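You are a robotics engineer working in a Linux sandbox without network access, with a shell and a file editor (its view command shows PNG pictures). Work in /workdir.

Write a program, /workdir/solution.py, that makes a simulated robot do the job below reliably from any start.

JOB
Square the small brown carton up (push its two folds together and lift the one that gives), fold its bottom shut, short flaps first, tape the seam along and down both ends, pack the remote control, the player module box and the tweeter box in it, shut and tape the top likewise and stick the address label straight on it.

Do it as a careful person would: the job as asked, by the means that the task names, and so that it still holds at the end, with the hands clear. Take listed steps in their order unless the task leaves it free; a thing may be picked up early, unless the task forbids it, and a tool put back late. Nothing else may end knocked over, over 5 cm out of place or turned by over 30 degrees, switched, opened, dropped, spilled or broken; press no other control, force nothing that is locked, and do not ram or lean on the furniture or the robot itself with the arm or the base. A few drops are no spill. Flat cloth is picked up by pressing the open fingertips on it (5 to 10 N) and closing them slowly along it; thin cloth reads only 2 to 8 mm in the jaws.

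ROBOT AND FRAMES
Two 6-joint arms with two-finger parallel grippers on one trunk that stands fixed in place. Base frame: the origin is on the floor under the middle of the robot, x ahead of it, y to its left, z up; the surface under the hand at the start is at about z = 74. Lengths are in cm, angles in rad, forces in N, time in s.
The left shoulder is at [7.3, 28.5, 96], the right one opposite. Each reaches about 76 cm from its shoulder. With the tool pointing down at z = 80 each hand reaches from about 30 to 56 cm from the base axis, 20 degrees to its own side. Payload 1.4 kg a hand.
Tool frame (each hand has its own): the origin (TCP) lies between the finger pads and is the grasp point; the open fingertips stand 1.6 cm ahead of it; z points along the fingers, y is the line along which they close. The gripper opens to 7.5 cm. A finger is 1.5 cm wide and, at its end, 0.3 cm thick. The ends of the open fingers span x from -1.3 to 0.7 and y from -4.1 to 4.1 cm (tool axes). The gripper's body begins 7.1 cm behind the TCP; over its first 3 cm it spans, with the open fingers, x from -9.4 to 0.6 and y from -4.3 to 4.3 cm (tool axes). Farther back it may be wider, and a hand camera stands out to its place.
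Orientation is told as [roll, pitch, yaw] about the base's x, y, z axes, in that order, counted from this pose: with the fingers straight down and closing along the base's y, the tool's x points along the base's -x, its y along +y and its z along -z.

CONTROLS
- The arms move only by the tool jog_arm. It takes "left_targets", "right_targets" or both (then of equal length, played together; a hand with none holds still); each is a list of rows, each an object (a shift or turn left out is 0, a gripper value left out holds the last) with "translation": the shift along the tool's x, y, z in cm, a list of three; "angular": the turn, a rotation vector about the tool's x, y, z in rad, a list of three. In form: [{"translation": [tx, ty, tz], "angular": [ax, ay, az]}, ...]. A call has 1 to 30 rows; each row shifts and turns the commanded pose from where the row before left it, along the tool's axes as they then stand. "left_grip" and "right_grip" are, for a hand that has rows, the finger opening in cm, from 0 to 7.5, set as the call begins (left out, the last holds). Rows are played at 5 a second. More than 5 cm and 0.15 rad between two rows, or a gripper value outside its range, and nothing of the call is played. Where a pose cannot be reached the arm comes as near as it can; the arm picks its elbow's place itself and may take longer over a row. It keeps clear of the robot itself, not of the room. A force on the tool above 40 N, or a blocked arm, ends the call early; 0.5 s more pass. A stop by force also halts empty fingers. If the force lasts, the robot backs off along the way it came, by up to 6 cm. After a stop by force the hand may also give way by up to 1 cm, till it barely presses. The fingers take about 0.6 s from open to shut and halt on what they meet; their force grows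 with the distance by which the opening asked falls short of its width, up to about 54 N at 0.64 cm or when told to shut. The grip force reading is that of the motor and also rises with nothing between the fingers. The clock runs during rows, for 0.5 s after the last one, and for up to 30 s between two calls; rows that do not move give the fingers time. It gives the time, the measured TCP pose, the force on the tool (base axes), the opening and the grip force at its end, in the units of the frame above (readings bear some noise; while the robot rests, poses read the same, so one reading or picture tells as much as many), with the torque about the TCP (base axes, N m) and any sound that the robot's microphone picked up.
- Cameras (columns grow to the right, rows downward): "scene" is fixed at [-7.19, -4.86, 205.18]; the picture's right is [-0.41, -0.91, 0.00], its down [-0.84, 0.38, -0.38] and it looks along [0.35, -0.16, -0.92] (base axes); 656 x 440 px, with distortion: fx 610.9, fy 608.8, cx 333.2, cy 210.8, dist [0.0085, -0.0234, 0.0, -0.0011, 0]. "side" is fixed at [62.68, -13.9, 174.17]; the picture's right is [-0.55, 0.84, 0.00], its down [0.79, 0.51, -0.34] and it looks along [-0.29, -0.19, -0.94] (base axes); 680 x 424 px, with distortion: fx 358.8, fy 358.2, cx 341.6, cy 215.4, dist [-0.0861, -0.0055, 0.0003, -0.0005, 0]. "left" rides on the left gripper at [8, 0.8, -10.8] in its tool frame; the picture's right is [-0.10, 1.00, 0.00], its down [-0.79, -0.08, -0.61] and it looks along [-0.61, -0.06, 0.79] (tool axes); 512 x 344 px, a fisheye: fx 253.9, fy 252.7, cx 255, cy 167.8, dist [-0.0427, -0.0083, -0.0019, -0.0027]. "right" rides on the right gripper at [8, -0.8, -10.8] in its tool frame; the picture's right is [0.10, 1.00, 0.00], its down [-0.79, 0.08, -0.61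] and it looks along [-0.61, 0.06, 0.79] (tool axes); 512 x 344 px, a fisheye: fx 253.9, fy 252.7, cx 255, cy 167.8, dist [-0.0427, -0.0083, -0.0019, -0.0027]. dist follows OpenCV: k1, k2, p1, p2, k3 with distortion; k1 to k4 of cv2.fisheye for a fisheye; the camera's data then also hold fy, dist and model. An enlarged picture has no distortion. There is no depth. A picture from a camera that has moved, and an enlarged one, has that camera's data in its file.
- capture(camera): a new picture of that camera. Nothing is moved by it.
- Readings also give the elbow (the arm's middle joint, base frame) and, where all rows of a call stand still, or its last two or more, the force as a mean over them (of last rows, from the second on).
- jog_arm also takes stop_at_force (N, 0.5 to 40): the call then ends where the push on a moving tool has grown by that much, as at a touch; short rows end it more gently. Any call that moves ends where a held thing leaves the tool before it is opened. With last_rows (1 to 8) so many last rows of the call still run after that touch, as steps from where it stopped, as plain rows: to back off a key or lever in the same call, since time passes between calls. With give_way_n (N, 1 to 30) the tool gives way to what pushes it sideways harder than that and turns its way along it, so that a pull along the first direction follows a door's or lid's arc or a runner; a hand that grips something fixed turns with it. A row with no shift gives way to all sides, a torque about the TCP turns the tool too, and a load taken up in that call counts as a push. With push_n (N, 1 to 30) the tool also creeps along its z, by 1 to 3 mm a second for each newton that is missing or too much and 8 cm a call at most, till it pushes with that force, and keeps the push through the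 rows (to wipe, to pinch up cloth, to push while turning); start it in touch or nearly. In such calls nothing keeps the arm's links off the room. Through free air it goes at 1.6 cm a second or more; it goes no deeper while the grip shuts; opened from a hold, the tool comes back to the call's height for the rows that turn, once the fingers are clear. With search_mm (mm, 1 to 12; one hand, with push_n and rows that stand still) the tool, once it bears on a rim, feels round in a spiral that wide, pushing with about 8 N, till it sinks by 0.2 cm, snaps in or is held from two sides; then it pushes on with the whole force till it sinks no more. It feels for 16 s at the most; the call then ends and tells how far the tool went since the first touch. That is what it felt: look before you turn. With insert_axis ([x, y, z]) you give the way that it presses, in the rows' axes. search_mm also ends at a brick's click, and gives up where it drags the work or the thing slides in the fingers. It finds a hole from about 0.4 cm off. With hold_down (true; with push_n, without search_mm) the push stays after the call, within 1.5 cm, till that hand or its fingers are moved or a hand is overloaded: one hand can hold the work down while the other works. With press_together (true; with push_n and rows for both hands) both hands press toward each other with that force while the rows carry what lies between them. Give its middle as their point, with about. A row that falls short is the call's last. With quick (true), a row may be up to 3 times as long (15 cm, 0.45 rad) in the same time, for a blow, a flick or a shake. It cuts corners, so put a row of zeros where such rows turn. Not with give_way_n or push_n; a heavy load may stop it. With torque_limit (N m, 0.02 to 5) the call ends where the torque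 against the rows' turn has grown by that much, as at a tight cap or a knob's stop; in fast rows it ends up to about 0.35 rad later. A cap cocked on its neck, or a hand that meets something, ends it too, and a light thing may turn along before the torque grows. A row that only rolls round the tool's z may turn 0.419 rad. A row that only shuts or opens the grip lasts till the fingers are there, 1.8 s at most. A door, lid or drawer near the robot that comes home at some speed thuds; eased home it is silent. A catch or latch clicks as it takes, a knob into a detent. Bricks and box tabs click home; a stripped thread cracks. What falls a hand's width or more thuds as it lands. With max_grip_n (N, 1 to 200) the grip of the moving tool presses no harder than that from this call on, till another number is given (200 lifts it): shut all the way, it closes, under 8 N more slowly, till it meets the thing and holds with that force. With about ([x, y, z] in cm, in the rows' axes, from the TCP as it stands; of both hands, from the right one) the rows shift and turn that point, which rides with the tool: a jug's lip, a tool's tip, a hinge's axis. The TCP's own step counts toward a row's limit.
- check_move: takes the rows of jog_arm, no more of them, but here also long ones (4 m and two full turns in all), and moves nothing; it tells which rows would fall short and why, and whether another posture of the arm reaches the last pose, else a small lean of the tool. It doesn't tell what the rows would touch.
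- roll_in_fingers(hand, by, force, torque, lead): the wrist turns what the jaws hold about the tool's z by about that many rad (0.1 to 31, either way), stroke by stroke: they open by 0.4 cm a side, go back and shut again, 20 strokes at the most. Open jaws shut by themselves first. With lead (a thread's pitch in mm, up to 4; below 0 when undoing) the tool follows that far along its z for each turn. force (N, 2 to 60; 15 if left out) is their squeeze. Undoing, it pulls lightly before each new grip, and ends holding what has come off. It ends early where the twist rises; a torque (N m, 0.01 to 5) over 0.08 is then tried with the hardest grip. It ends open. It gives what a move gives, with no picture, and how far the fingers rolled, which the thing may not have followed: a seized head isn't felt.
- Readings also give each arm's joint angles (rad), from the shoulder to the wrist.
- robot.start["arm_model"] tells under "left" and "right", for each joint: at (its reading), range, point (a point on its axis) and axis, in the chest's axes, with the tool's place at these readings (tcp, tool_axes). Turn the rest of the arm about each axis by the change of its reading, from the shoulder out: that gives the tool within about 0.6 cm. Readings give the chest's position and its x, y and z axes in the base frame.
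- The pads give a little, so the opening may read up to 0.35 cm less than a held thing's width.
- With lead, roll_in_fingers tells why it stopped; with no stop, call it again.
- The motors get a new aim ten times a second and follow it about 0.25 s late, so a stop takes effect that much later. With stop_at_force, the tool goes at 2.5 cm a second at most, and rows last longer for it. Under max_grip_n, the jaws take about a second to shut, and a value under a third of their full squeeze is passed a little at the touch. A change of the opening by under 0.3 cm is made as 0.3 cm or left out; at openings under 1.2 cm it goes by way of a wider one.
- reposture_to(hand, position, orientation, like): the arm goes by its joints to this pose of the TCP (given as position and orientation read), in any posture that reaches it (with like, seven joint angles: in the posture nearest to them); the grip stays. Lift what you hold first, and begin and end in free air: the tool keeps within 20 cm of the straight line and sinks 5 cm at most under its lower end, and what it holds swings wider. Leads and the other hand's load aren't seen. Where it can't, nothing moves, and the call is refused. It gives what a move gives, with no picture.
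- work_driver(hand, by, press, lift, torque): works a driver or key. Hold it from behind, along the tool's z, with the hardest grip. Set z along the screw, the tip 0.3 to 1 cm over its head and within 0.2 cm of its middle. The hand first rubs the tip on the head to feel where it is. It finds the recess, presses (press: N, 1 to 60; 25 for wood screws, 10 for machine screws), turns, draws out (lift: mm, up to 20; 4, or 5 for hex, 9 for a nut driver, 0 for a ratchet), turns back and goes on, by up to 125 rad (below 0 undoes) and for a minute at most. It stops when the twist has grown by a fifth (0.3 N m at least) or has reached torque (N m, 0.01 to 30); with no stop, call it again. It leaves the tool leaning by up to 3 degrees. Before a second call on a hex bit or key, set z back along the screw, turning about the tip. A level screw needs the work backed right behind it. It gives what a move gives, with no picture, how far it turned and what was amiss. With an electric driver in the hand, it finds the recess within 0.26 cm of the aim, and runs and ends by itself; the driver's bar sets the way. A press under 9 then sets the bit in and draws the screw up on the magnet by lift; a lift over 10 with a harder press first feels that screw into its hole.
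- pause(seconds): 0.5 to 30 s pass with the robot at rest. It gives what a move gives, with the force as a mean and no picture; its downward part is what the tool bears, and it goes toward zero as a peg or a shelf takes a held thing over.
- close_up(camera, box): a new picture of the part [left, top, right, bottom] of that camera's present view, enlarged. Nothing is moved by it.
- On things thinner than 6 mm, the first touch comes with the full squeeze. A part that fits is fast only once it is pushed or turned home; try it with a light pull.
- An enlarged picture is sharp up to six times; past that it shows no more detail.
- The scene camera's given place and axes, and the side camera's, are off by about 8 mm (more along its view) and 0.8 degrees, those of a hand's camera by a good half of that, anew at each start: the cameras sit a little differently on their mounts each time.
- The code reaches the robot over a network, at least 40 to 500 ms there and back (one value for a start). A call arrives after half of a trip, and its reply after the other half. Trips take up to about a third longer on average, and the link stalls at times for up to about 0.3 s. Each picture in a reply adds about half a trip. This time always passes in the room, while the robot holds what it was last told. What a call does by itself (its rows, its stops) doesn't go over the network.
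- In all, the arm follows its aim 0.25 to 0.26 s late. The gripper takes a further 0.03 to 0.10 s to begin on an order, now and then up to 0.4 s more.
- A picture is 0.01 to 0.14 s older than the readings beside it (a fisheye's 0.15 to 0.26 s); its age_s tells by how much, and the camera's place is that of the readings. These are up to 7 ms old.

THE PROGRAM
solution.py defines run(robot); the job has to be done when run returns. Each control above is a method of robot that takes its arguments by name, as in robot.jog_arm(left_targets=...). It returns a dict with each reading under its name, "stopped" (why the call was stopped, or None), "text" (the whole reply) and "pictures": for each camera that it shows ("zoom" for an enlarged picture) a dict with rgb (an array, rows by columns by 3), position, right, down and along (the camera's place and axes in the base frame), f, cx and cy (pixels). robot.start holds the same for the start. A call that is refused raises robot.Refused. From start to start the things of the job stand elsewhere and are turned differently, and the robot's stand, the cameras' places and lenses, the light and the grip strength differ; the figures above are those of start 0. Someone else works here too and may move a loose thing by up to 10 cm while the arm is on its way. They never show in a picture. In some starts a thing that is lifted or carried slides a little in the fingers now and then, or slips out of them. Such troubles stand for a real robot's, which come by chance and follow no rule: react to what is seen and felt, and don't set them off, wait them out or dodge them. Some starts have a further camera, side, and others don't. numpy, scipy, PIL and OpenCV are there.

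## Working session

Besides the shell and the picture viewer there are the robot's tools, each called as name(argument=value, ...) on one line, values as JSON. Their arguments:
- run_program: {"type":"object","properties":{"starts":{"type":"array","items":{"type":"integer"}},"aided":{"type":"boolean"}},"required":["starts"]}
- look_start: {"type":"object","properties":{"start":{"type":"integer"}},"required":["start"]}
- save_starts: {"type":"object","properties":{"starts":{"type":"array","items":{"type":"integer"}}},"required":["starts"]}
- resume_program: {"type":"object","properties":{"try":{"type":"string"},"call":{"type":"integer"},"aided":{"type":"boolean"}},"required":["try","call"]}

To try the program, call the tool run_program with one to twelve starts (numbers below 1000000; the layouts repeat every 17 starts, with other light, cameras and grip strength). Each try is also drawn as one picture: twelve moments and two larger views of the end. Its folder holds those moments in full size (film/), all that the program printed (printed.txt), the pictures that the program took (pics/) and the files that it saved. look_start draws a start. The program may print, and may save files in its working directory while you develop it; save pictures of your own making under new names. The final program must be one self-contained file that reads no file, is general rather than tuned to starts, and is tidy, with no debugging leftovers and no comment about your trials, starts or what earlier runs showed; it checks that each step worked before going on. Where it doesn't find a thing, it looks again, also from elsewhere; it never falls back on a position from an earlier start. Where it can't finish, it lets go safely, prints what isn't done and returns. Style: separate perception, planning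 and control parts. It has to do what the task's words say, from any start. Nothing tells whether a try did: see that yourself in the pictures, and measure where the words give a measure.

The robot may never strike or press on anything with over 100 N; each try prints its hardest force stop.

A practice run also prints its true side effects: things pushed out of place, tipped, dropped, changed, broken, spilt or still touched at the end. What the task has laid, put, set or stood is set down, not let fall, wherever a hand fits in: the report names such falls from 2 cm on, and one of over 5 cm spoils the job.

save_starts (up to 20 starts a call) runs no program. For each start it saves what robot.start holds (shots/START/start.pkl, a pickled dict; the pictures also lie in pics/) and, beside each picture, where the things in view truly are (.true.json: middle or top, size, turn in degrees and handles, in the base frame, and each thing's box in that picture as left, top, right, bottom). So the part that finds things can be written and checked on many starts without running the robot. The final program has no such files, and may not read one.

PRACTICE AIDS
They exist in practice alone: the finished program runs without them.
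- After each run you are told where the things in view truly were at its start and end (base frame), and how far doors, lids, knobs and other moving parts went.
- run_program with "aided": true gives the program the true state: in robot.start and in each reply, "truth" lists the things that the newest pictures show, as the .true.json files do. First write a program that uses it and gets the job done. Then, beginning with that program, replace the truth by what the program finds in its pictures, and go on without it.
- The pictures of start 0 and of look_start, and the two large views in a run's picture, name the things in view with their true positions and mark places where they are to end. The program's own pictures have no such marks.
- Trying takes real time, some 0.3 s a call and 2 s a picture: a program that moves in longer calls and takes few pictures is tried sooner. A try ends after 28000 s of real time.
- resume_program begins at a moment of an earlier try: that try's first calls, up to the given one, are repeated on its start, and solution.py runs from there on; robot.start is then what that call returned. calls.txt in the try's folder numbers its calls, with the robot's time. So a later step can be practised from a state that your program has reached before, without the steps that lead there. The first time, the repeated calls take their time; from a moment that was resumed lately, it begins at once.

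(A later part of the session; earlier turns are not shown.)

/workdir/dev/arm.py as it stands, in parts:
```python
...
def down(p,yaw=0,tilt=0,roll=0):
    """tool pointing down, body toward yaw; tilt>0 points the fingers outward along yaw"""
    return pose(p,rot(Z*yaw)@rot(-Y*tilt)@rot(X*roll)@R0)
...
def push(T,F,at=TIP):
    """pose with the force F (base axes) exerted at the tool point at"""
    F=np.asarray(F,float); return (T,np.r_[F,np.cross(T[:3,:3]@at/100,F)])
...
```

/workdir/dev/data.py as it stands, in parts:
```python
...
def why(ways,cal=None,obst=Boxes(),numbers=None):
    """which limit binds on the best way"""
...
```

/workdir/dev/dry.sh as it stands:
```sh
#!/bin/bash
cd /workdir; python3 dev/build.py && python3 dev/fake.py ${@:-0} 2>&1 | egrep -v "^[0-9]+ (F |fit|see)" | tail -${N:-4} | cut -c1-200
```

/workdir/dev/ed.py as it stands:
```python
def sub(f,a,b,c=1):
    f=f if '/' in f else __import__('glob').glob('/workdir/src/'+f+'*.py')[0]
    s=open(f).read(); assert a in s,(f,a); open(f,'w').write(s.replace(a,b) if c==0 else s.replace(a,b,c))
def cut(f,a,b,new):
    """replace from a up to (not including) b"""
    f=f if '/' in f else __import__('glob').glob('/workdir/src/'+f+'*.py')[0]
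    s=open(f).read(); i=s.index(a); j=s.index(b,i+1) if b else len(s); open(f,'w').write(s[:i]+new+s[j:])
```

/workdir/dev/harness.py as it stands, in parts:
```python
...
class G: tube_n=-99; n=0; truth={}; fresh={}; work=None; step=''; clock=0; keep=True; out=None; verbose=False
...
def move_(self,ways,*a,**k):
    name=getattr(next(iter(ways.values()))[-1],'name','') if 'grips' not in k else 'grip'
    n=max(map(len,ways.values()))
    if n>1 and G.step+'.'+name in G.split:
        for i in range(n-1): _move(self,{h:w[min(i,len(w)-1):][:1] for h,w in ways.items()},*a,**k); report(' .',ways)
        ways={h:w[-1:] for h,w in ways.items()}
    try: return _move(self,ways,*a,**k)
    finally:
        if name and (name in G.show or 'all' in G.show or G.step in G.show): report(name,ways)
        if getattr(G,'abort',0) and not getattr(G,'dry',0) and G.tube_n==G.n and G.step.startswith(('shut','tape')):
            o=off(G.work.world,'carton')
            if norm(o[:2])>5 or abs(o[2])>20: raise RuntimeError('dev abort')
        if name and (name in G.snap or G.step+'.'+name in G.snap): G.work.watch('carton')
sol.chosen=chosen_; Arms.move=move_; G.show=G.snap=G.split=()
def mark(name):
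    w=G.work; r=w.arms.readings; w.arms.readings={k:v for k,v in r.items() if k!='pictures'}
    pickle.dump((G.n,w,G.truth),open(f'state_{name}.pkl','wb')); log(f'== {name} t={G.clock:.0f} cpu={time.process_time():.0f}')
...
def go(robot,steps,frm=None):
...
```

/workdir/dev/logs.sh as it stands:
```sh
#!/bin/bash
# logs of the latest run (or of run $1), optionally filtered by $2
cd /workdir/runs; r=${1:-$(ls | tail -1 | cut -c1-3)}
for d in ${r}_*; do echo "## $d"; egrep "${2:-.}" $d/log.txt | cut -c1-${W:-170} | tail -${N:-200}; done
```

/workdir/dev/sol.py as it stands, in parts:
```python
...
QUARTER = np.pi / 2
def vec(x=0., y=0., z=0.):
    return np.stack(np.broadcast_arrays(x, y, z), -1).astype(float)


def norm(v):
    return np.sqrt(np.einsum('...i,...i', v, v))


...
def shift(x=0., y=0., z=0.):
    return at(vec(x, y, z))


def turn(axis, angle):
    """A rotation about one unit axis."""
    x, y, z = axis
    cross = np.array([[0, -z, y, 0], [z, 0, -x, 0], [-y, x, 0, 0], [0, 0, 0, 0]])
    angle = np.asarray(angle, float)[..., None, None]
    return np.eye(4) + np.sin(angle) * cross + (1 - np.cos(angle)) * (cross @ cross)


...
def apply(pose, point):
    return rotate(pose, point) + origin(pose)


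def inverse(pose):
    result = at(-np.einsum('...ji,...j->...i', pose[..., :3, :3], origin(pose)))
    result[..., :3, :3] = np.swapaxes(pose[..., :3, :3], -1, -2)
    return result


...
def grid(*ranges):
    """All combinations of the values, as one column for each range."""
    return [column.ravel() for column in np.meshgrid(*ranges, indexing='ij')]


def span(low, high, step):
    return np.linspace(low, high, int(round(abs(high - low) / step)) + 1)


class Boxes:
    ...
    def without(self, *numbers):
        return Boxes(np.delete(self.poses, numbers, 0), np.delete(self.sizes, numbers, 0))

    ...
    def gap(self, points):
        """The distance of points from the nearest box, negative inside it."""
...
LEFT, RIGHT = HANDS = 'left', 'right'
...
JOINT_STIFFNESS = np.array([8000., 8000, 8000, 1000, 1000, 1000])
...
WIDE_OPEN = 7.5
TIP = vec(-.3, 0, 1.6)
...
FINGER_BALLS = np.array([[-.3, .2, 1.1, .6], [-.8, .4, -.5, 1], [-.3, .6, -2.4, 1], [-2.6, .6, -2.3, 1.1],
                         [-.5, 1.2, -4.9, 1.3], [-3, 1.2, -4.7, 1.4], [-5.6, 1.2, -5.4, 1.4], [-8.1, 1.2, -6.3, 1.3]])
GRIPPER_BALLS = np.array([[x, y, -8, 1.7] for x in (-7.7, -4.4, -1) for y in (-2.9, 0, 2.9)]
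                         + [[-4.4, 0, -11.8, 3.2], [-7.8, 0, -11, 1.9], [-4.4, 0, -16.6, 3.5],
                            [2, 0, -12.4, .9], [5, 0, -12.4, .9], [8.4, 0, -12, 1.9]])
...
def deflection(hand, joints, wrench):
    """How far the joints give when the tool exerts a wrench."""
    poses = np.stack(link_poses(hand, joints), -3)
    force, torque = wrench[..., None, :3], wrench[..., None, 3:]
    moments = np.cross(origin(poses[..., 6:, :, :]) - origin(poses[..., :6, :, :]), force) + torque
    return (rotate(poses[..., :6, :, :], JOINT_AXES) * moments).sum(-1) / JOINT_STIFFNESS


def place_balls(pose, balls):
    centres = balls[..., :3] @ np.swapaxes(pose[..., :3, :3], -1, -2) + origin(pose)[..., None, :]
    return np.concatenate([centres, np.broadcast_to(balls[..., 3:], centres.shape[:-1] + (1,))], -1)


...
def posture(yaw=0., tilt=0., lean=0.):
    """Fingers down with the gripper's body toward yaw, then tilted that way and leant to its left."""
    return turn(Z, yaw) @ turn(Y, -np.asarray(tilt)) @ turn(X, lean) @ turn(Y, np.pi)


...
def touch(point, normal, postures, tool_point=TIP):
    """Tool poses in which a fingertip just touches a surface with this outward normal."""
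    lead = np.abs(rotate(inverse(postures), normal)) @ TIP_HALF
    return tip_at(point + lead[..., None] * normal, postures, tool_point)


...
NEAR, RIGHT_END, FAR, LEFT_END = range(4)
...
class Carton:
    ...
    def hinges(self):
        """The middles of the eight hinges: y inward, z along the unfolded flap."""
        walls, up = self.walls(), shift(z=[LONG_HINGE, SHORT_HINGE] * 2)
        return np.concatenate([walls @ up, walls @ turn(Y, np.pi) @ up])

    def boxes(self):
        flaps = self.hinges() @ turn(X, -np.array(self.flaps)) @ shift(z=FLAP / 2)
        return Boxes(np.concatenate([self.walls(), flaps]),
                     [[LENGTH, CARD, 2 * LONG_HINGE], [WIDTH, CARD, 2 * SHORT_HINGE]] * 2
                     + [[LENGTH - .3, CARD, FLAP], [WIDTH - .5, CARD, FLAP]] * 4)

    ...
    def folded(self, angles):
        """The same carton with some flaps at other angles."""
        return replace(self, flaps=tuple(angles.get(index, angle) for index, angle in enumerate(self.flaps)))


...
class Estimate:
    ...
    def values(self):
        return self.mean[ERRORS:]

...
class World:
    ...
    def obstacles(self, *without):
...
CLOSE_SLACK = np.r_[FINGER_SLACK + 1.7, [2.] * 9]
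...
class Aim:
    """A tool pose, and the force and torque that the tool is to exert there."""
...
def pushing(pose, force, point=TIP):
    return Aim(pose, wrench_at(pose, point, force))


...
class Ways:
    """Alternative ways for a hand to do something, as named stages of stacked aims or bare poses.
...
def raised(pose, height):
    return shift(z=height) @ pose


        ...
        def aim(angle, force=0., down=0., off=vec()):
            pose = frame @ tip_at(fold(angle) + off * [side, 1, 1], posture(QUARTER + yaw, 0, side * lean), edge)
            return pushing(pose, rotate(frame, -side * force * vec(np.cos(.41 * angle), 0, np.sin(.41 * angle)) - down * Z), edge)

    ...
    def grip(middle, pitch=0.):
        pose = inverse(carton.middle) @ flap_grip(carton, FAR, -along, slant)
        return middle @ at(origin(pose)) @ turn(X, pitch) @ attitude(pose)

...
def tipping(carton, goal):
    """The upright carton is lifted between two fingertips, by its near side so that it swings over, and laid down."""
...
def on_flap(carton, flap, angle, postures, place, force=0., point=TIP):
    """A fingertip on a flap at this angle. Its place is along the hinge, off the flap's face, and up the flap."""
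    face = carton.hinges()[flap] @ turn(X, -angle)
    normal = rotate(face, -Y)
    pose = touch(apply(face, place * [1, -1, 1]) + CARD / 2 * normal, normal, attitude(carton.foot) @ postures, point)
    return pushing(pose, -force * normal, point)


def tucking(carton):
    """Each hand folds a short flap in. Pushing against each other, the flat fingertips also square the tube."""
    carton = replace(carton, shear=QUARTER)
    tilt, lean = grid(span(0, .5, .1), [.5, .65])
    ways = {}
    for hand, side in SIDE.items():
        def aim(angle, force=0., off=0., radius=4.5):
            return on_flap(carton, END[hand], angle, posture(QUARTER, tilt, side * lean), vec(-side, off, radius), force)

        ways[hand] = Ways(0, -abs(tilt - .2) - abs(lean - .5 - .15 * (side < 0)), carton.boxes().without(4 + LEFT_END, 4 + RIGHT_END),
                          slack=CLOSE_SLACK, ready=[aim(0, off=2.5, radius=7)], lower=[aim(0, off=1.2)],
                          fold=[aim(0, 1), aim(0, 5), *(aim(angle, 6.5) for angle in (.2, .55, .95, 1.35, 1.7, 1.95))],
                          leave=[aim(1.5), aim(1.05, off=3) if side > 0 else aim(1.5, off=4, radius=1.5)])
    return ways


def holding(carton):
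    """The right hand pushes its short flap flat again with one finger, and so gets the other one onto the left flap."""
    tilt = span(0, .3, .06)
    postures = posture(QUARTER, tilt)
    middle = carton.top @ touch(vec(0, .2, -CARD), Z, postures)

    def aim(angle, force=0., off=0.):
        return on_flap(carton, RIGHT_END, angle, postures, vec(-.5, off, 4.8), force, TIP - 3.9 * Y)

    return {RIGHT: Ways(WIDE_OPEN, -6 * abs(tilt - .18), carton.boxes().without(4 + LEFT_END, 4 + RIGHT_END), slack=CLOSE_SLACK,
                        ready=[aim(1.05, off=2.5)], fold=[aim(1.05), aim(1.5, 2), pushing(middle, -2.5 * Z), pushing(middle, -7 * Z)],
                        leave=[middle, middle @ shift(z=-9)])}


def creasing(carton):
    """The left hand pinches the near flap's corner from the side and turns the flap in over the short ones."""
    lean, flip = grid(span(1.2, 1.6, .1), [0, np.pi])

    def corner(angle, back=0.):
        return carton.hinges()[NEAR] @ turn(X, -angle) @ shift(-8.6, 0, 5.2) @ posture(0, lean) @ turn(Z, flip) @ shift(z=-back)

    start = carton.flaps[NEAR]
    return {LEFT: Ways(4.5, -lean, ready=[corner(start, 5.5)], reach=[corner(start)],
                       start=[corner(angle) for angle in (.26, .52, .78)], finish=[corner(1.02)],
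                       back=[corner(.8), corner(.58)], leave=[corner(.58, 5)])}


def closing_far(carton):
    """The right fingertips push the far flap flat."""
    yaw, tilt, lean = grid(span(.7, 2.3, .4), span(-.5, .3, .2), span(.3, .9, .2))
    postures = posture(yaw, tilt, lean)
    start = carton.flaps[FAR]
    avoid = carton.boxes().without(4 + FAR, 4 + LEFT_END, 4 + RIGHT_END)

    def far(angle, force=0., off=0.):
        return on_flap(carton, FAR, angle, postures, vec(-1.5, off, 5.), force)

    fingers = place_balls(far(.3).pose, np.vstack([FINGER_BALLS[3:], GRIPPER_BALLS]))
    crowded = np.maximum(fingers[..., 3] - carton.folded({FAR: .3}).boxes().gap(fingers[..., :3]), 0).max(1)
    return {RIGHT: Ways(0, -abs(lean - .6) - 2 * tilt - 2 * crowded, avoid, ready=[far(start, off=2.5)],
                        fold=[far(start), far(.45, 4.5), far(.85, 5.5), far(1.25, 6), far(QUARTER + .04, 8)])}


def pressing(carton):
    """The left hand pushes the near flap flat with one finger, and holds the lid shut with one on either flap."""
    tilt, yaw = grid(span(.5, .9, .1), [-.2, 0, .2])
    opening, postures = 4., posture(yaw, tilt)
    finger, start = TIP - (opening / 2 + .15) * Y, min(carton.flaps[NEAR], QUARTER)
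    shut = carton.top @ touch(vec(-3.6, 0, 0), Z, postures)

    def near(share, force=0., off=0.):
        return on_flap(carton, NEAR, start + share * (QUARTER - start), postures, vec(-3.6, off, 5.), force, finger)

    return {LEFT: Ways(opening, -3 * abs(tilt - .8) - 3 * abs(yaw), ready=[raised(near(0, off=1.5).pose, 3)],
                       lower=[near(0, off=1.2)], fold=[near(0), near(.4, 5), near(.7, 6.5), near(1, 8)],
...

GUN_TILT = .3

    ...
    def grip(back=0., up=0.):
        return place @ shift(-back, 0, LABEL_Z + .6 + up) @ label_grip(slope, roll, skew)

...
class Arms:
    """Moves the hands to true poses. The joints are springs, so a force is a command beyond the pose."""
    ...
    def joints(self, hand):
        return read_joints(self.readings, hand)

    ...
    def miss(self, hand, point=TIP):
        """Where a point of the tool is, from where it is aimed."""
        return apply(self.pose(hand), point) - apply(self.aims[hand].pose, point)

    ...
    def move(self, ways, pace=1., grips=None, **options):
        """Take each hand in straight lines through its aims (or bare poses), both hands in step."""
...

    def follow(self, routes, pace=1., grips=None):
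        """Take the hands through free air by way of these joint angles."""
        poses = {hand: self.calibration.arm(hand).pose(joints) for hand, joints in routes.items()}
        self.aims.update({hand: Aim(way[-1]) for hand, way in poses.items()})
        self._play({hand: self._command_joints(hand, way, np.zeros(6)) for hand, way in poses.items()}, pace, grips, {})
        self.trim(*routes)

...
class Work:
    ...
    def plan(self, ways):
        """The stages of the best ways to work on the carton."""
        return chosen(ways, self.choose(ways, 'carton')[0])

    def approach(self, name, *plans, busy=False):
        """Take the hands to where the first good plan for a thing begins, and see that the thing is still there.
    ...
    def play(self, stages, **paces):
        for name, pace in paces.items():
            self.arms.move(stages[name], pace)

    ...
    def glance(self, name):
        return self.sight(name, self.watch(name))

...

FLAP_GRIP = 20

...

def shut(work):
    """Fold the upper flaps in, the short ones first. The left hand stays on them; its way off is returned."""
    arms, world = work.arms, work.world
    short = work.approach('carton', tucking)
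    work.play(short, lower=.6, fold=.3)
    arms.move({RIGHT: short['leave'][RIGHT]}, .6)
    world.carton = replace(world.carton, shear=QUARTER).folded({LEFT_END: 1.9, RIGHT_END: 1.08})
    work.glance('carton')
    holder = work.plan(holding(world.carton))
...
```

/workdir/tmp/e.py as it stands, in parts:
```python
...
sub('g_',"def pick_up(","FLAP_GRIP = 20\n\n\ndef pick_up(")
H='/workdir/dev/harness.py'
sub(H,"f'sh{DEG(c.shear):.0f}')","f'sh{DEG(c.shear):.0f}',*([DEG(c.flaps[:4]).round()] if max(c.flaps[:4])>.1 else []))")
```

```bash
cd /workdir
python3 - <<'E'
import sys; sys.path.insert(0,'dev')
from ed import *
sub('e_control',"    def follow(self",'''    def push(self, ways, force):
        """Go through aims whose wrenches are those for one newton, with the force that it takes to keep up with them.

        The force is a first guess, and the last one is returned.
        """
        for aims in zip(*ways.values()):
            aims = dict(zip(ways, aims))
            for _ in range(4):
                self.move({hand: [Aim(aim.pose, force * aim.wrench)] for hand, aim in aims.items()}, .3)
                lag = -sum(self.miss(hand) @ aim.wrench[:3] for hand, aim in aims.items())
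                give = sum(deflection(hand, self.joints(hand), aim.wrench) ** 2 @ JOINT_STIFFNESS for hand, aim in aims.items())
                force = np.clip(force + np.clip(.7 * lag / give, -2, 2), 1, 12)
                if lag < .4 * len(aims):
                    break
        return force

    def follow(self''')
sub('d2',"""lower=[aim(0, off=1.2)],
                          fold=[aim(0, 1), aim(0, 5), *(aim(angle, 6.5) for angle in (.2, .55, .95, 1.35, 1.7, 1.95))],
                          leave=[aim(1.5), aim(1.05, off=3) if side > 0 else aim(1.5, off=4, radius=1.5)])""",
"""lower=[aim(0, off=1.2), aim(0)],
                          fold=[aim(angle, 1) for angle in (.2, .55, .95, 1.4, 1.9)], ease=[aim(1.75, 3)],
                          leave=[aim(1.5), aim(1.05, off=3) if side > 0 else aim(1.5, off=4, radius=1.5)])""")
sub('d2',"pushing(middle, -7 * Z)]","pushing(middle, -6 * Z)]")
cut('d2','def creasing(','GUN_TILT =','''def creasing(carton):
    """The left hand pinches the near flap's corner from the side and turns the flap in over the short ones.

    It bears down as if on the carton's middle, which keeps that from tipping.
    """
    lean, flip = grid(span(1.2, 1.6, .1), [0, np.pi])

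    def corner(angle, force=0., back=0.):
        pose = carton.hinges()[NEAR] @ turn(X, -angle) @ shift(-8.6, 0, 5.2) @ posture(0, lean) @ turn(Z, flip) @ shift(z=-back)
        return pushing(pose, -force * Z, apply(inverse(pose) @ carton.top, -6 * X))

    start = carton.flaps[NEAR]
    return {LEFT: Ways(4.5, -lean, ready=[corner(start, back=5.5)], reach=[corner(start)],
                       start=[corner(.26, 2), corner(.52, 3), corner(.75, 4)], finish=[corner(1.05, 4)],
                       back=[corner(.8), corner(.58)], leave=[corner(.58, back=5)])}


def closing_far(carton):
    """The right fingertips push the far flap flat, while the left ones push back low on the near flap."""
    start, backed = carton.flaps[FAR], max(carton.flaps[NEAR], .5) + .25
    angles = np.linspace(min(start + .2, 1.3), QUARTER + .06, 6)
    yaw, tilt, lean = grid(span(.7, 2.3, .4), span(-.5, .5, .2), span(.3, .9, .2))
    postures = posture(yaw, tilt, lean)

    def far(angle, force=0., off=0.):
        return on_flap(carton, FAR, angle, postures, vec(-.5, off, 4.8), force)

    def near(angle, force=0., off=0.):
        return on_flap(carton, NEAR, angle, posture(yaw - .7, tilt + .5, .3 - lean), vec(0, off, 2.5), force)

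    fingers = place_balls(far(.3).pose, np.vstack([FINGER_BALLS[3:], GRIPPER_BALLS]))
    crowded = np.maximum(fingers[..., 3] - carton.folded({FAR: .3}).boxes().gap(fingers[..., :3]), 0).max(1)
    return {LEFT: Ways(0, -abs(lean - .7) - abs(tilt), carton.folded({NEAR: backed}).boxes(), slack=CLOSE_SLACK,
                       ready=[near(backed - .25, off=3)], touch=[near(backed - .25)],
                       fold=[near(backed, np.cos(angle) / np.cos(min(backed, .9))) for angle in angles],
                       leave=[near(backed - .25, off=3)] * 2),
            RIGHT: Ways(0, -abs(lean - .6) - 2 * tilt - 2 * crowded, carton.boxes().without(4 + FAR, 4 + LEFT_END, 4 + RIGHT_END),
                        ready=[far(start, off=2.5)], touch=[far(start)], fold=[far(angle, 1) for angle in angles],
                        leave=[far(QUARTER), raised(far(QUARTER).pose, 3) @ shift(z=-5)])}


def pressing(carton):
    """The left hand pushes the near flap flat with one finger, and holds the lid shut with one on either flap."""
    tilt, yaw = grid(span(.5, .9, .1), [-.2, 0, .2])
    opening, postures = 4., posture(yaw, tilt)
    finger, start = TIP - (opening / 2 + .15) * Y, min(carton.flaps[NEAR], QUARTER)
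    shut = carton.top @ touch(vec(-3.6, 0, 0), Z, postures)

    def near(share, force=0., off=0.):
        return on_flap(carton, NEAR, start + share * (QUARTER - start), postures, vec(-3.6, off, 5.), force, finger)

    return {LEFT: Ways(opening, -3 * abs(tilt - .8) - 3 * abs(yaw), ready=[raised(near(0, off=1.5).pose, 3)],
                       lower=[near(0, off=1.2), near(0)], fold=[near(share, 1) for share in (.35, .7, 1)],
                       press=[pushing(shut, -17 * Z)], leave=[shut, raised(shut, 3) @ shift(z=-6)])}


''')
cut('g_job','def shut(',None,'''def tuck(work):
    """Fold the short flaps in, and the near flap far enough over them to keep them down."""
    arms, world = work.arms, work.world
    short = work.approach('carton', tucking)
    work.play(short, lower=.4)
    arms.push(short['fold'], 4.5)
    work.play(short, ease=.4)
    arms.move({RIGHT: short['leave'][RIGHT]}, .6)
    world.carton = replace(world.carton, shear=QUARTER).folded({LEFT_END: 1.8, RIGHT_END: 1.08})
    work.glance('carton')
    holder = work.plan(holding(world.carton))
    arms.move(holder['ready'], grips={RIGHT: WIDE_OPEN})
    work.play(holder, fold=.35)
    arms.move({LEFT: short['leave'][LEFT]}, .6)
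    world.carton = world.carton.folded({LEFT_END: 1.6, RIGHT_END: 1.6})
    near = work.approach('carton', creasing, busy=True)
    work.play(near, reach=.5)
    arms.grip({LEFT: 0}, CREASE_GRIP)
    work.play(near, start=.6)
    work.play(holder, leave=.6)
    work.play(near, finish=.6, back=.6)
    arms.grip({LEFT: 2.5})
    work.play(near, leave=.6)
    world.carton = world.carton.folded({NEAR: .55, LEFT_END: 1.47, RIGHT_END: 1.47})


def shut(work):
    """Fold the long flaps flat. The left hand stays on them; its way off is returned."""
    arms, world = work.arms, work.world
    far = work.approach('carton', closing_far)
    work.play(far, touch=.4)
    force = arms.push(far['fold'], 5)
    arms.move({LEFT: far['leave'][LEFT]})
    world.carton = world.carton.folded({FAR: QUARTER})
    lid = work.approach('carton', pressing, busy=True)
    work.play(lid, lower=.5)
    arms.push(lid['fold'], 4.5)
    work.play(lid, press=.5)
    arms.move({RIGHT: far['leave'][RIGHT]}, .7)
    world.carton = world.carton.folded({NEAR: QUARTER, LEFT_END: QUARTER, RIGHT_END: QUARTER})
    work.glance('carton')
    return lid['leave']
''')
sub('g_job',"FLAP_GRIP = 20","FLAP_GRIP, CREASE_GRIP = 20, 30")
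sub('g_job',"    force = arms.push(far","    arms.push(far")
sub('dev/harness.py',"def mark(name):","""_push=Arms.push
def push_(self,ways,force):
    G.pushing=True
    try: return _push(self,ways,force)
    finally: G.pushing=False
Arms.push=push_; G.pushing=False
def mark(name):""")
sub('dev/harness.py',"    n=max(map(len,ways.values()))\n","    n=max(map(len,ways.values()))\n    if G.pushing: name='push%.1f'%norm(list(ways.values())[-1][-1].wrench[:3])\n")
E
cat > solution.py <<'E'
import sys; sys.path.insert(0,'/workdir/dev')
from harness import *
G.show=('shut0','shut'); G.abort=True
def run(robot): go(robot,[('shut0',tuck),('shut',shut)],frm=('056_start13','shut'))
E
dev/dry.sh; cat > tmp/t.py <<'E'
import sys; sys.path.insert(0,'/workdir/dev')
from data import *
n,w,t=pickle.load(open(f'/workdir/runs/056_start13/state_shut.pkl','rb'))
why(closing_far(w.world.carton.folded({NEAR: .55, LEFT_END: 1.47, RIGHT_END: 1.47})),w.calibration,w.world.obstacles('carton'))
E
python3 tmp/t.py | cut -c1-130 | sed -n '1p;3p;9p;13p;19p'
```

```text
-- 0
148 == shut0 t=0 cpu=1
169 == shut t=233 cpu=1
185 == end t=259 cpu=2
room 3.0 {'left': np.int64(62), 'right': np.int64(62)}
l touch  [ 33. -17.  94.] z [ 0.  -0.6 -0.8] q [-0.9  0.6  1.3  0.5  0.4 -0.1] reach 6.9 gap 5.0@10
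l fold   [ 34. -17.  94.] z [ 0.  -0.6 -0.8] q [-0.9  0.6  1.3  0.5  0.4 -0.1] reach 6.6 gap 4.3@10
r touch  [ 48. -20.  97.] z [ 0.2  0.6 -0.8] q [-0.   0.6  1.3  1.1 -0.7  0.2] reach 5.0 gap 6.5@30
r fold   [ 42. -20.  92.] z [ 0.2  0.6 -0.8] q [-0.   0.4  1.7  0.8 -0.7  0.2] reach 8.6 gap 3.4@29
```

resume_program(try="056_start13", call=148, aided=true)

```text
start 13: the program ran to its end; ended at 281 s after 70 calls; force stops 0; side effects: pk carton back bottom is still touched; pk carton front bottom is still touched; picture: runs/057_start13/film.png
truly, at the start (base frame, cm): remote control middle [49.3, -3.3, 74.9], turned 35.0 degrees; small brown carton inside top [38.9, -20.3, 81.3], turned -116.0 degrees; player module box middle [54.9, 6.9, 75.4], turned 176.0 degrees; tweeter box middle [67.2, 10.1, 75.8], turned -76.0 degrees; address label middle [70.3, -0.8, 81.5], turned -118.0 degrees; small brown carton back bottom flap middle [29.1, -31.1, 75.1], turned to 0.0 degrees (shut 90.0, open 0.0); small brown carton back wall middle [36.6, -34.7, 75.1], turned to 178.0 degrees (shut 90.0, open 0.0); small brown carton front bottom flap middle [35.2, -18.5, 74.2], turned to 0.0 degrees (shut 90.0, open 0.0); small brown carton left bottom flap middle [36.8, -15.9, 74.8], turned to 0.0 degrees (shut 90.0, open 0.0); small brown carton left wall middle [44.0, -19.4, 74.8], turned to 2.0 degrees (shut 90.0, open 0.0); small brown carton back top flap middle [44.2, -38.4, 75.1], turned to 0.0 degrees (shut 90.0, open 0.0); small brown carton front top flap middle [50.3, -25.8, 74.2], turned to 0.0 degrees (shut 90.0, open 0.0); small brown carton left top flap middle [51.2, -22.9, 74.8], turned to 0.0 degrees (shut 90.0, open 0.0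); red tape gun middle [17.7, -51.4, 76.9], turned -17.0 degrees; carton leaflet middle [52.1, -55.2, 87.3], turned -125.0 degrees
truly, at the end (base frame, cm): small brown carton middle [32.3, -17.3, 85.9], turned -97.0 degrees; remote control middle [65.4, -24.1, 74.9], turned -63.0 degrees; small brown carton inside top [39.4, -18.1, 90.1], turned -97.0 degrees; player module box middle [54.9, 6.9, 75.4], turned 176.0 degrees; tweeter box middle [67.2, 10.1, 75.8], turned -76.0 degrees; address label middle [70.3, -0.8, 81.5], turned -118.0 degrees; small brown carton left bottom flap middle [40.2, -11.6, 90.3], turned to 90.0 degrees (shut 90.0, open 0.0); small brown carton front bottom flap middle [35.9, -17.7, 90.7], turned to 90.0 degrees (shut 90.0, open 0.0); small brown carton back bottom flap middle [43.0, -18.6, 90.7], turned to 90.4 degrees (shut 90.0, open 0.0); small brown carton left wall middle [40.6, -8.1, 85.9], turned to 89.4 degrees (shut 90.0, open 0.0); small brown carton right bottom flap middle [38.7, -24.7, 90.3], turned to 90.0 degrees (shut 90.0, open 0.0); small brown carton back wall middle [46.6, -19.1, 85.9], turned to 90.6 degrees (shut 90.0, open 0.0); small brown carton left top flap middle [40.6, -8.1, 77.9], turned to 0.3 degrees (shut 90.0, open 0.0); small brown carton right wall middle [38.3, -28.3, 85.9], turned to 89.4 degrees (shut 90.0, open 0.0); small brown carton front top flap middle [32.2, -17.3, 77.5], turned to -1.4 degrees (shut 90.0, open 0.0); small brown carton right top flap middle [38.3, -28.3, 77.9], turned to -0.0 degrees (shut 90.0, open 0.0)
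truly, parts that move: small brown carton back bottom flap turns from 90 (shut) to 0 (open) degrees: 0 at the start, -2 to 90.4 on the way, 90.4 at the end; small brown carton back wall turns from 90 (shut) to 0 (open) degrees: 178 at the start, 89 to 178 on the way, 90.6 at the end; small brown carton front bottom flap turns from 90 (shut) to 0 (open) degrees: 0 at the start, -0.6 to 90 on the way, 90 at the end; small brown carton left bottom flap turns from 90 (shut) to 0 (open) degrees: 0 at the start, 0 to 124.9 on the way, 90 at the end; small brown carton left wall turns from 90 (shut) to 0 (open) degrees: 2 at the start, 2 to 91 on the way, 89.4 at the end; small brown carton back top flap turns from 90 (shut) to 0 (open) degrees: 0 at the start, -0.1 to 3.2 on the way, 2.8 at the end; small brown carton front top flap turns from 90 (shut) to 0 (open) degrees: 0 at the start, -1.8 to 2.1 on the way, -1.4 at the end; small brown carton left top flap turns from 90 (shut) to 0 (open) degrees: 0 at the start, 0 to 0.3 on the way, 0.3 at the end
```

```bash
cd /workdir && W=220 dev/logs.sh
```

```text
## 057_start13
148 == shut0 t=194 cpu=0
154 lower [39.7 -18.5 11.9] y-95 r90 l [0.1 0 0.1] r [-0 0 0]
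155 push4.5 [39.7 -18.4 11.9] y-95 r90 Lb14 Rb13 l [0.1 0 0.1] r [-0.1 -0 -0.1]
156 push4.4 [39.7 -18.4 11.9] y-95 r90 Lb25 Rb29 l [-0.7 -0 -0.1] r [0.2 -0 -0]
157 push5.4 [39.5 -18.4 11.9] y-95 r90 Lb55 Rb57 l [-0.3 -0.1 -0] r [0.1 0 -0.1]
158 push5.6 [39.5 -18.4 11.9] y-95 r90 Lb92 Rb87 l [-0.3 -0.1 -0.5] r [0.1 -0 -0.3]
159 push5.1 [39.5 -18.4 11.9] y-95 r90 Lb125 Rb121 l [-0.7 -0 -0.5] r [0.6 -0.1 -0.4]
160 ease [39.5 -18.4 11.9] y-95 r90 Lb110 Rb107 l [-0.2 -0.2 -0.4] r [0.2 -0.1 -0.3]
161 leave [39.5 -18.4 11.9] y-95 r90 Lb110 Rb62 r [-0 -0 -0.1]
166 grip [39.5 -18.4 11.9] y-95 r90 Lb110 Rb62 r [-0.1 -0.1 -0]
167 fold [39.5 -18.2 11.9] y-95 r90 Lb110 Rb100 r [0.8 -0.6 -0.8]
168 leave [39.5 -18.2 11.9] y-95 r90 Lb96 Rb100 l [-0 -0 0]
174 reach [39.5 -18.2 11.9] y-95 r90 Lb95 Rb100 l [0 -0.1 0.1]
175 grip [39.5 -18.2 11.9] y-95 r90 Lb95 Rb100 l [0.1 -0 0.1]
176 start [39.4 -18.1 11.9] y-96 r90 Fb39 Lb92 Rb100 l [0.1 0 0.6]
177 leave [39.4 -18.1 11.9] y-96 r90 Fb40 Lb85 Rb86 r [0.3 -0.1 0.1]
178 finish [39.5 -18.1 11.9] y-96 r90 Fb58 Lb87 Rb87 l [0 0.2 0.5]
179 back [39.5 -18.2 11.9] y-96 r90 Fb32 Lb85 Rb84 l [0.1 0 0.2]
180 grip [39.5 -18.2 11.9] y-96 r90 Fb26 Lb84 Rb82 l [0.1 0 0.1]
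181 leave [39.5 -18.2 11.9] y-96 r90 Fb26 Lb84 Rb82 l [-0.3 -0.1 -0.2]
181 == shut t=241 cpu=2
187 touch [39.1 -18.1 11.9] y-96 r90 Fb26 Lb84 Rb82 l [-0.1 -0.1 0.1] r [-0.1 0.2 -0]
188 push5.0 [39.3 -18.1 11.9] y-97 r90 Kb12 Fb27 Lb84 Rb83 l [-0.1 -0.7 0.4] r [-0.1 0.1 -0.2]
189 push5.5 [39.3 -18.1 11.9] y-97 r90 Kb12 Fb28 Lb84 Rb83 l [-0 -0.7 0.4] r [-0.1 0.1 -0.2]
190 push6.0 [39.4 -18.1 11.9] y-96 r90 Kb13 Fb30 Lb85 Rb83 l [-0 -0.6 0.4] r [-0.1 0.2 -0.2]
191 push6.5 [39.2 -18.1 11.9] y-96 r90 Kb14 Fb46 Lb87 Rb86 l [0 -0.2 0.1] r [-0.1 0 -0.2]
192 push6.6 [39.1 -18.1 11.9] y-96 r90 Kb17 Fb50 Lb87 Rb86 l [0 -0.1 -0] r [-0.1 1.1 0]
193 push7.2 [39.1 -18.1 11.9] y-96 r90 Kb23 Fb52 Lb87 Rb86 l [0 -0.1 -0.1] r [-0.1 0.7 -0.1]
194 push7.4 [39.1 -18.1 11.9] y-97 r90 Kb43 Fb50 Lb87 Rb87 l [0 -0.2 -0.1] r [-0 0.6 -0.2]
195 push7.7 [39.1 -18.1 11.9] y-97 r90 Kb68 Fb48 Lb88 Rb88 l [-0 -0.1 -0] r [0 0.2 -0.6]
196 push7.3 [39.1 -18.1 11.9] y-97 r90 Kb85 Fb40 Lb89 Rb89 l [-0.1 -0.3 0.2] r [0 0.5 -0.5]
197 push6.8 [39.2 -18.1 11.9] y-97 r90 Kb90 Fb31 Lb90 Rb90 l [0.1 -0.6 0.2] r [0 0.7 0.6]
198 leave [39.2 -18.1 11.9] y-97 r90 Kb90 Fb27 Lb90 Rb90 l [0.2 -0.2 -0.2]
204 lower [39.2 -18.1 11.9] y-97 r90 Kb90 Fb27 Lb90 Rb90 l [-0.2 0.2 -0]
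205 push4.5 [39.5 -18.2 11.9] y-97 r90 Kb90 Kt3 Fb49 Lb90 Rb90 l [-0.2 0.1 -0]
206 push4.4 [39.5 -18.2 11.9] y-97 r90 Kb90 Kt3 Fb59 Lb90 Rb90 l [-0.1 -0.5 0.9]
207 push5.6 [39.5 -18.2 11.9] y-97 r90 Kb90 Kt3 Fb67 Lb90 Rb90 l [-0 -0.2 0.5]
208 push6.3 [39.5 -18.2 11.9] y-97 r90 Kb90 Kt3 Fb74 Lb90 Rb90 l [-0.1 -0.3 0]
209 push6.4 [39.5 -18.2 11.9] y-96 r90 Kb90 Kt3 Fb89 Lb90 Rb90 l [-0 -0.7 0.6]
210 push7.1 [39.5 -18.2 11.9] y-96 r90 Kb90 Kt3 Fb89 Lb90 Rb90 l [-0 -0.7 0.6]
211 push7.8 [39.5 -18.2 11.9] y-96 r90 Kb90 Kt3 Fb90 Lb90 Rb90 l [0 -0.7 0.7]
212 push8.5 [39.5 -18.2 11.9] y-96 r90 Kb90 Kt3 Fb90 Lb90 Rb90 l [0.1 -0.7 0.7]
213 press [39.5 -18.2 11.9] y-96 r90 Kb90 Kt3 Fb90 Lb90 Rb90 l [0.3 -0.7 1.1]
214 leave [39.5 -18.2 11.9] y-96 r90 Kb90 Kt3 Fb90 Lb90 Rb90 r [-0.2 -0.1 0.1]
218 == end t=280 cpu=4
```

```bash
cd /workdir && sed -n 1,154p src/c1_pictures.py | grep -v '^$' | sed -n '4,32p;62,135p'
```

```text
class Calibration:
    """What has been learnt of the errors of the joint readings and of the cameras' places.
    An arm's own errors are followed by the shift and turn of its camera; a fixed camera has only those.
    """
    ARM_DOUBT = [.007, .006, .007, .07, .04, .045, .4, .3, .3, .25, .004, .004, .32, .32, .32, .006, .006, .006]
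    CAMERA_DOUBT = [.8, .8, 1.1, .012, .012, .012]
    DOUBT = np.array(2 * ARM_DOUBT + 2 * CAMERA_DOUBT)
    PART = {LEFT: slice(0, 18), RIGHT: slice(18, 36), 'scene': slice(36, 42), 'side': slice(42, 48)}
    LENS = vec(8, 0, -10.8)
    def __init__(self, errors=None):
        self.errors = np.zeros(len(self.DOUBT)) if errors is None else errors
        self.certainty = np.diag(self.DOUBT ** -2)
        self.table_colours = {}
    def arm(self, hand):
        return Arm(hand, self.errors[self.PART[hand]])
    def camera_pose(self, picture):
        errors = self.errors[self.PART[picture.camera]]
        if picture.camera not in HANDS:
            return at(origin(picture.given)) @ twist(errors) @ attitude(picture.given)
        tool = self.arm(picture.camera).pose(picture.joints[picture.camera])
        return tool @ at(self.LENS) @ twist(errors[-6:]) @ at(-self.LENS) @ picture.given
def read_pose(readings, hand):
    pose = at(readings[hand + '_position'])
    pose[:3, :3] = Rotation.from_euler('xyz', readings[hand + '_orientation']).as_matrix()
    return pose @ posture()
def read_joints(readings, hand):
    return solve_joints(hand, read_pose(readings, hand))[0]
def log_colours(rgb):
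    """The warmth, yellowness and lightness of each pixel, as logarithms."""
    return np.clip((np.minimum(colours - low, high - colours) / np.float32([.08, .03, .2])).min(-1) + .5, 0, 1)
class Picture:
    """A picture with its camera, and with the state that the arms were in."""
    def __init__(self, camera, data, readings, calibration, loads=None):
        self.camera = camera
        self.rgb = data['rgb']
        self.focal = np.array([data['f'], data.get('fy', data['f'])])
        self.centre = np.array([data['cx'], data['cy']])
        self.fisheye = data.get('model') == 'fisheye'
        self.distortion = np.array(data.get('dist', np.zeros(5)))
        self.joints = {hand: read_joints(readings, hand) for hand in HANDS}
        self.openings = {hand: readings[hand + '_grip_width'] for hand in HANDS}
        self.loads = dict(loads or {})
        self.given = at(data['position'])
        self.given[:3, :3] = Rotation.from_matrix(np.transpose([data['right'], data['down'], data['along']])).as_matrix()
        if camera in HANDS:
            self.given = inverse(read_pose(readings, camera)) @ self.given
        self.valid = self._lit_area()
        self.place(calibration)
        self.colours = log_colours(self.rgb)
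        if camera not in calibration.table_colours:
            calibration.table_colours[camera] = table_colour(self.colours[self.valid > 0])
        self.colours -= calibration.table_colours[camera]
    def place(self, calibration, shake=np.zeros(6)):
        self.pose = calibration.camera_pose(self) @ twist(shake)
        balls = np.concatenate([calibration.arm(hand).balls(self.joints[hand], self.openings[hand], self.loads.get(hand))
                                + [0, 0, 0, .3 if hand == self.camera else .9] for hand in HANDS])
        self.balls = balls[norm(balls[:, :3] - origin(self.pose)) > balls[:, 3] + 2]
    def _lit_area(self):
        """The pixels that are not in the black rim of a fisheye."""
        valid = np.zeros(self.rgb.shape[:2], np.uint8)
        lit = cv2.blur(self.rgb.max(2), (5, 5)) > (16 if self.fisheye else -1)
        if lit.any():
            cv2.fillConvexPoly(valid, cv2.convexHull(cv2.findNonZero(lit.astype(np.uint8))), 1)
        return cv2.erode(valid, np.ones((11, 11)), borderValue=0)
    def project(self, points):
        x, y, z = np.moveaxis((points - origin(self.pose)) @ self.pose[:3, :3], -1, 0)
        k = self.distortion
        if self.fisheye:
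            radius = np.sqrt(x * x + y * y) + 1e-9
            angle = np.arctan2(radius, z)
            square = np.minimum(angle * angle, 2)
            scale = angle * (1 + square * (k[0] + square * (k[1] + square * (k[2] + square * k[3])))) / radius
            plane = x * scale, y * scale
        else:
            x, y = x / np.maximum(z, 1e-3), y / np.maximum(z, 1e-3)
            square = np.minimum(x * x + y * y, 2.5)
            scale = 1 + square * (k[0] + square * (k[1] + square * k[4])) + np.clip(2 * (k[2] * y + k[3] * x), -.1, .1)
            plane = x * scale + k[3] * square, y * scale + k[2] * square
        return np.stack(plane, -1) * self.focal + self.centre
    def shows(self, points, obstacles=Boxes()):
        """Which points are in the picture and not hidden by the robot or the obstacles."""
        shown = pick(self.valid, self.project(points)) > 0
        eye, points = origin(self.pose), points[shown]
        centres, radii = np.float32(self.balls[:, :3] - eye), np.float32(self.balls[:, 3])
        along = np.float32(unit(points - eye)) @ centres.T
        behind_arm = (along > np.sqrt(norm(centres) ** 2 - radii ** 2)) & (along < np.float32(norm(points - eye))[:, None])
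        shown[shown] = ~behind_arm.any(1) & ~(obstacles + TRUNK).hide(eye, points)
        return shown
def pick(image, pixels):
    """The nearest pixels' values; outside the image, those of its border."""
    columns = np.clip(pixels[..., 0] + .5, 0, image.shape[1] - 1).astype(np.int32)
    return image[np.clip(pixels[..., 1] + .5, 0, image.shape[0] - 1).astype(np.int32), columns]
```

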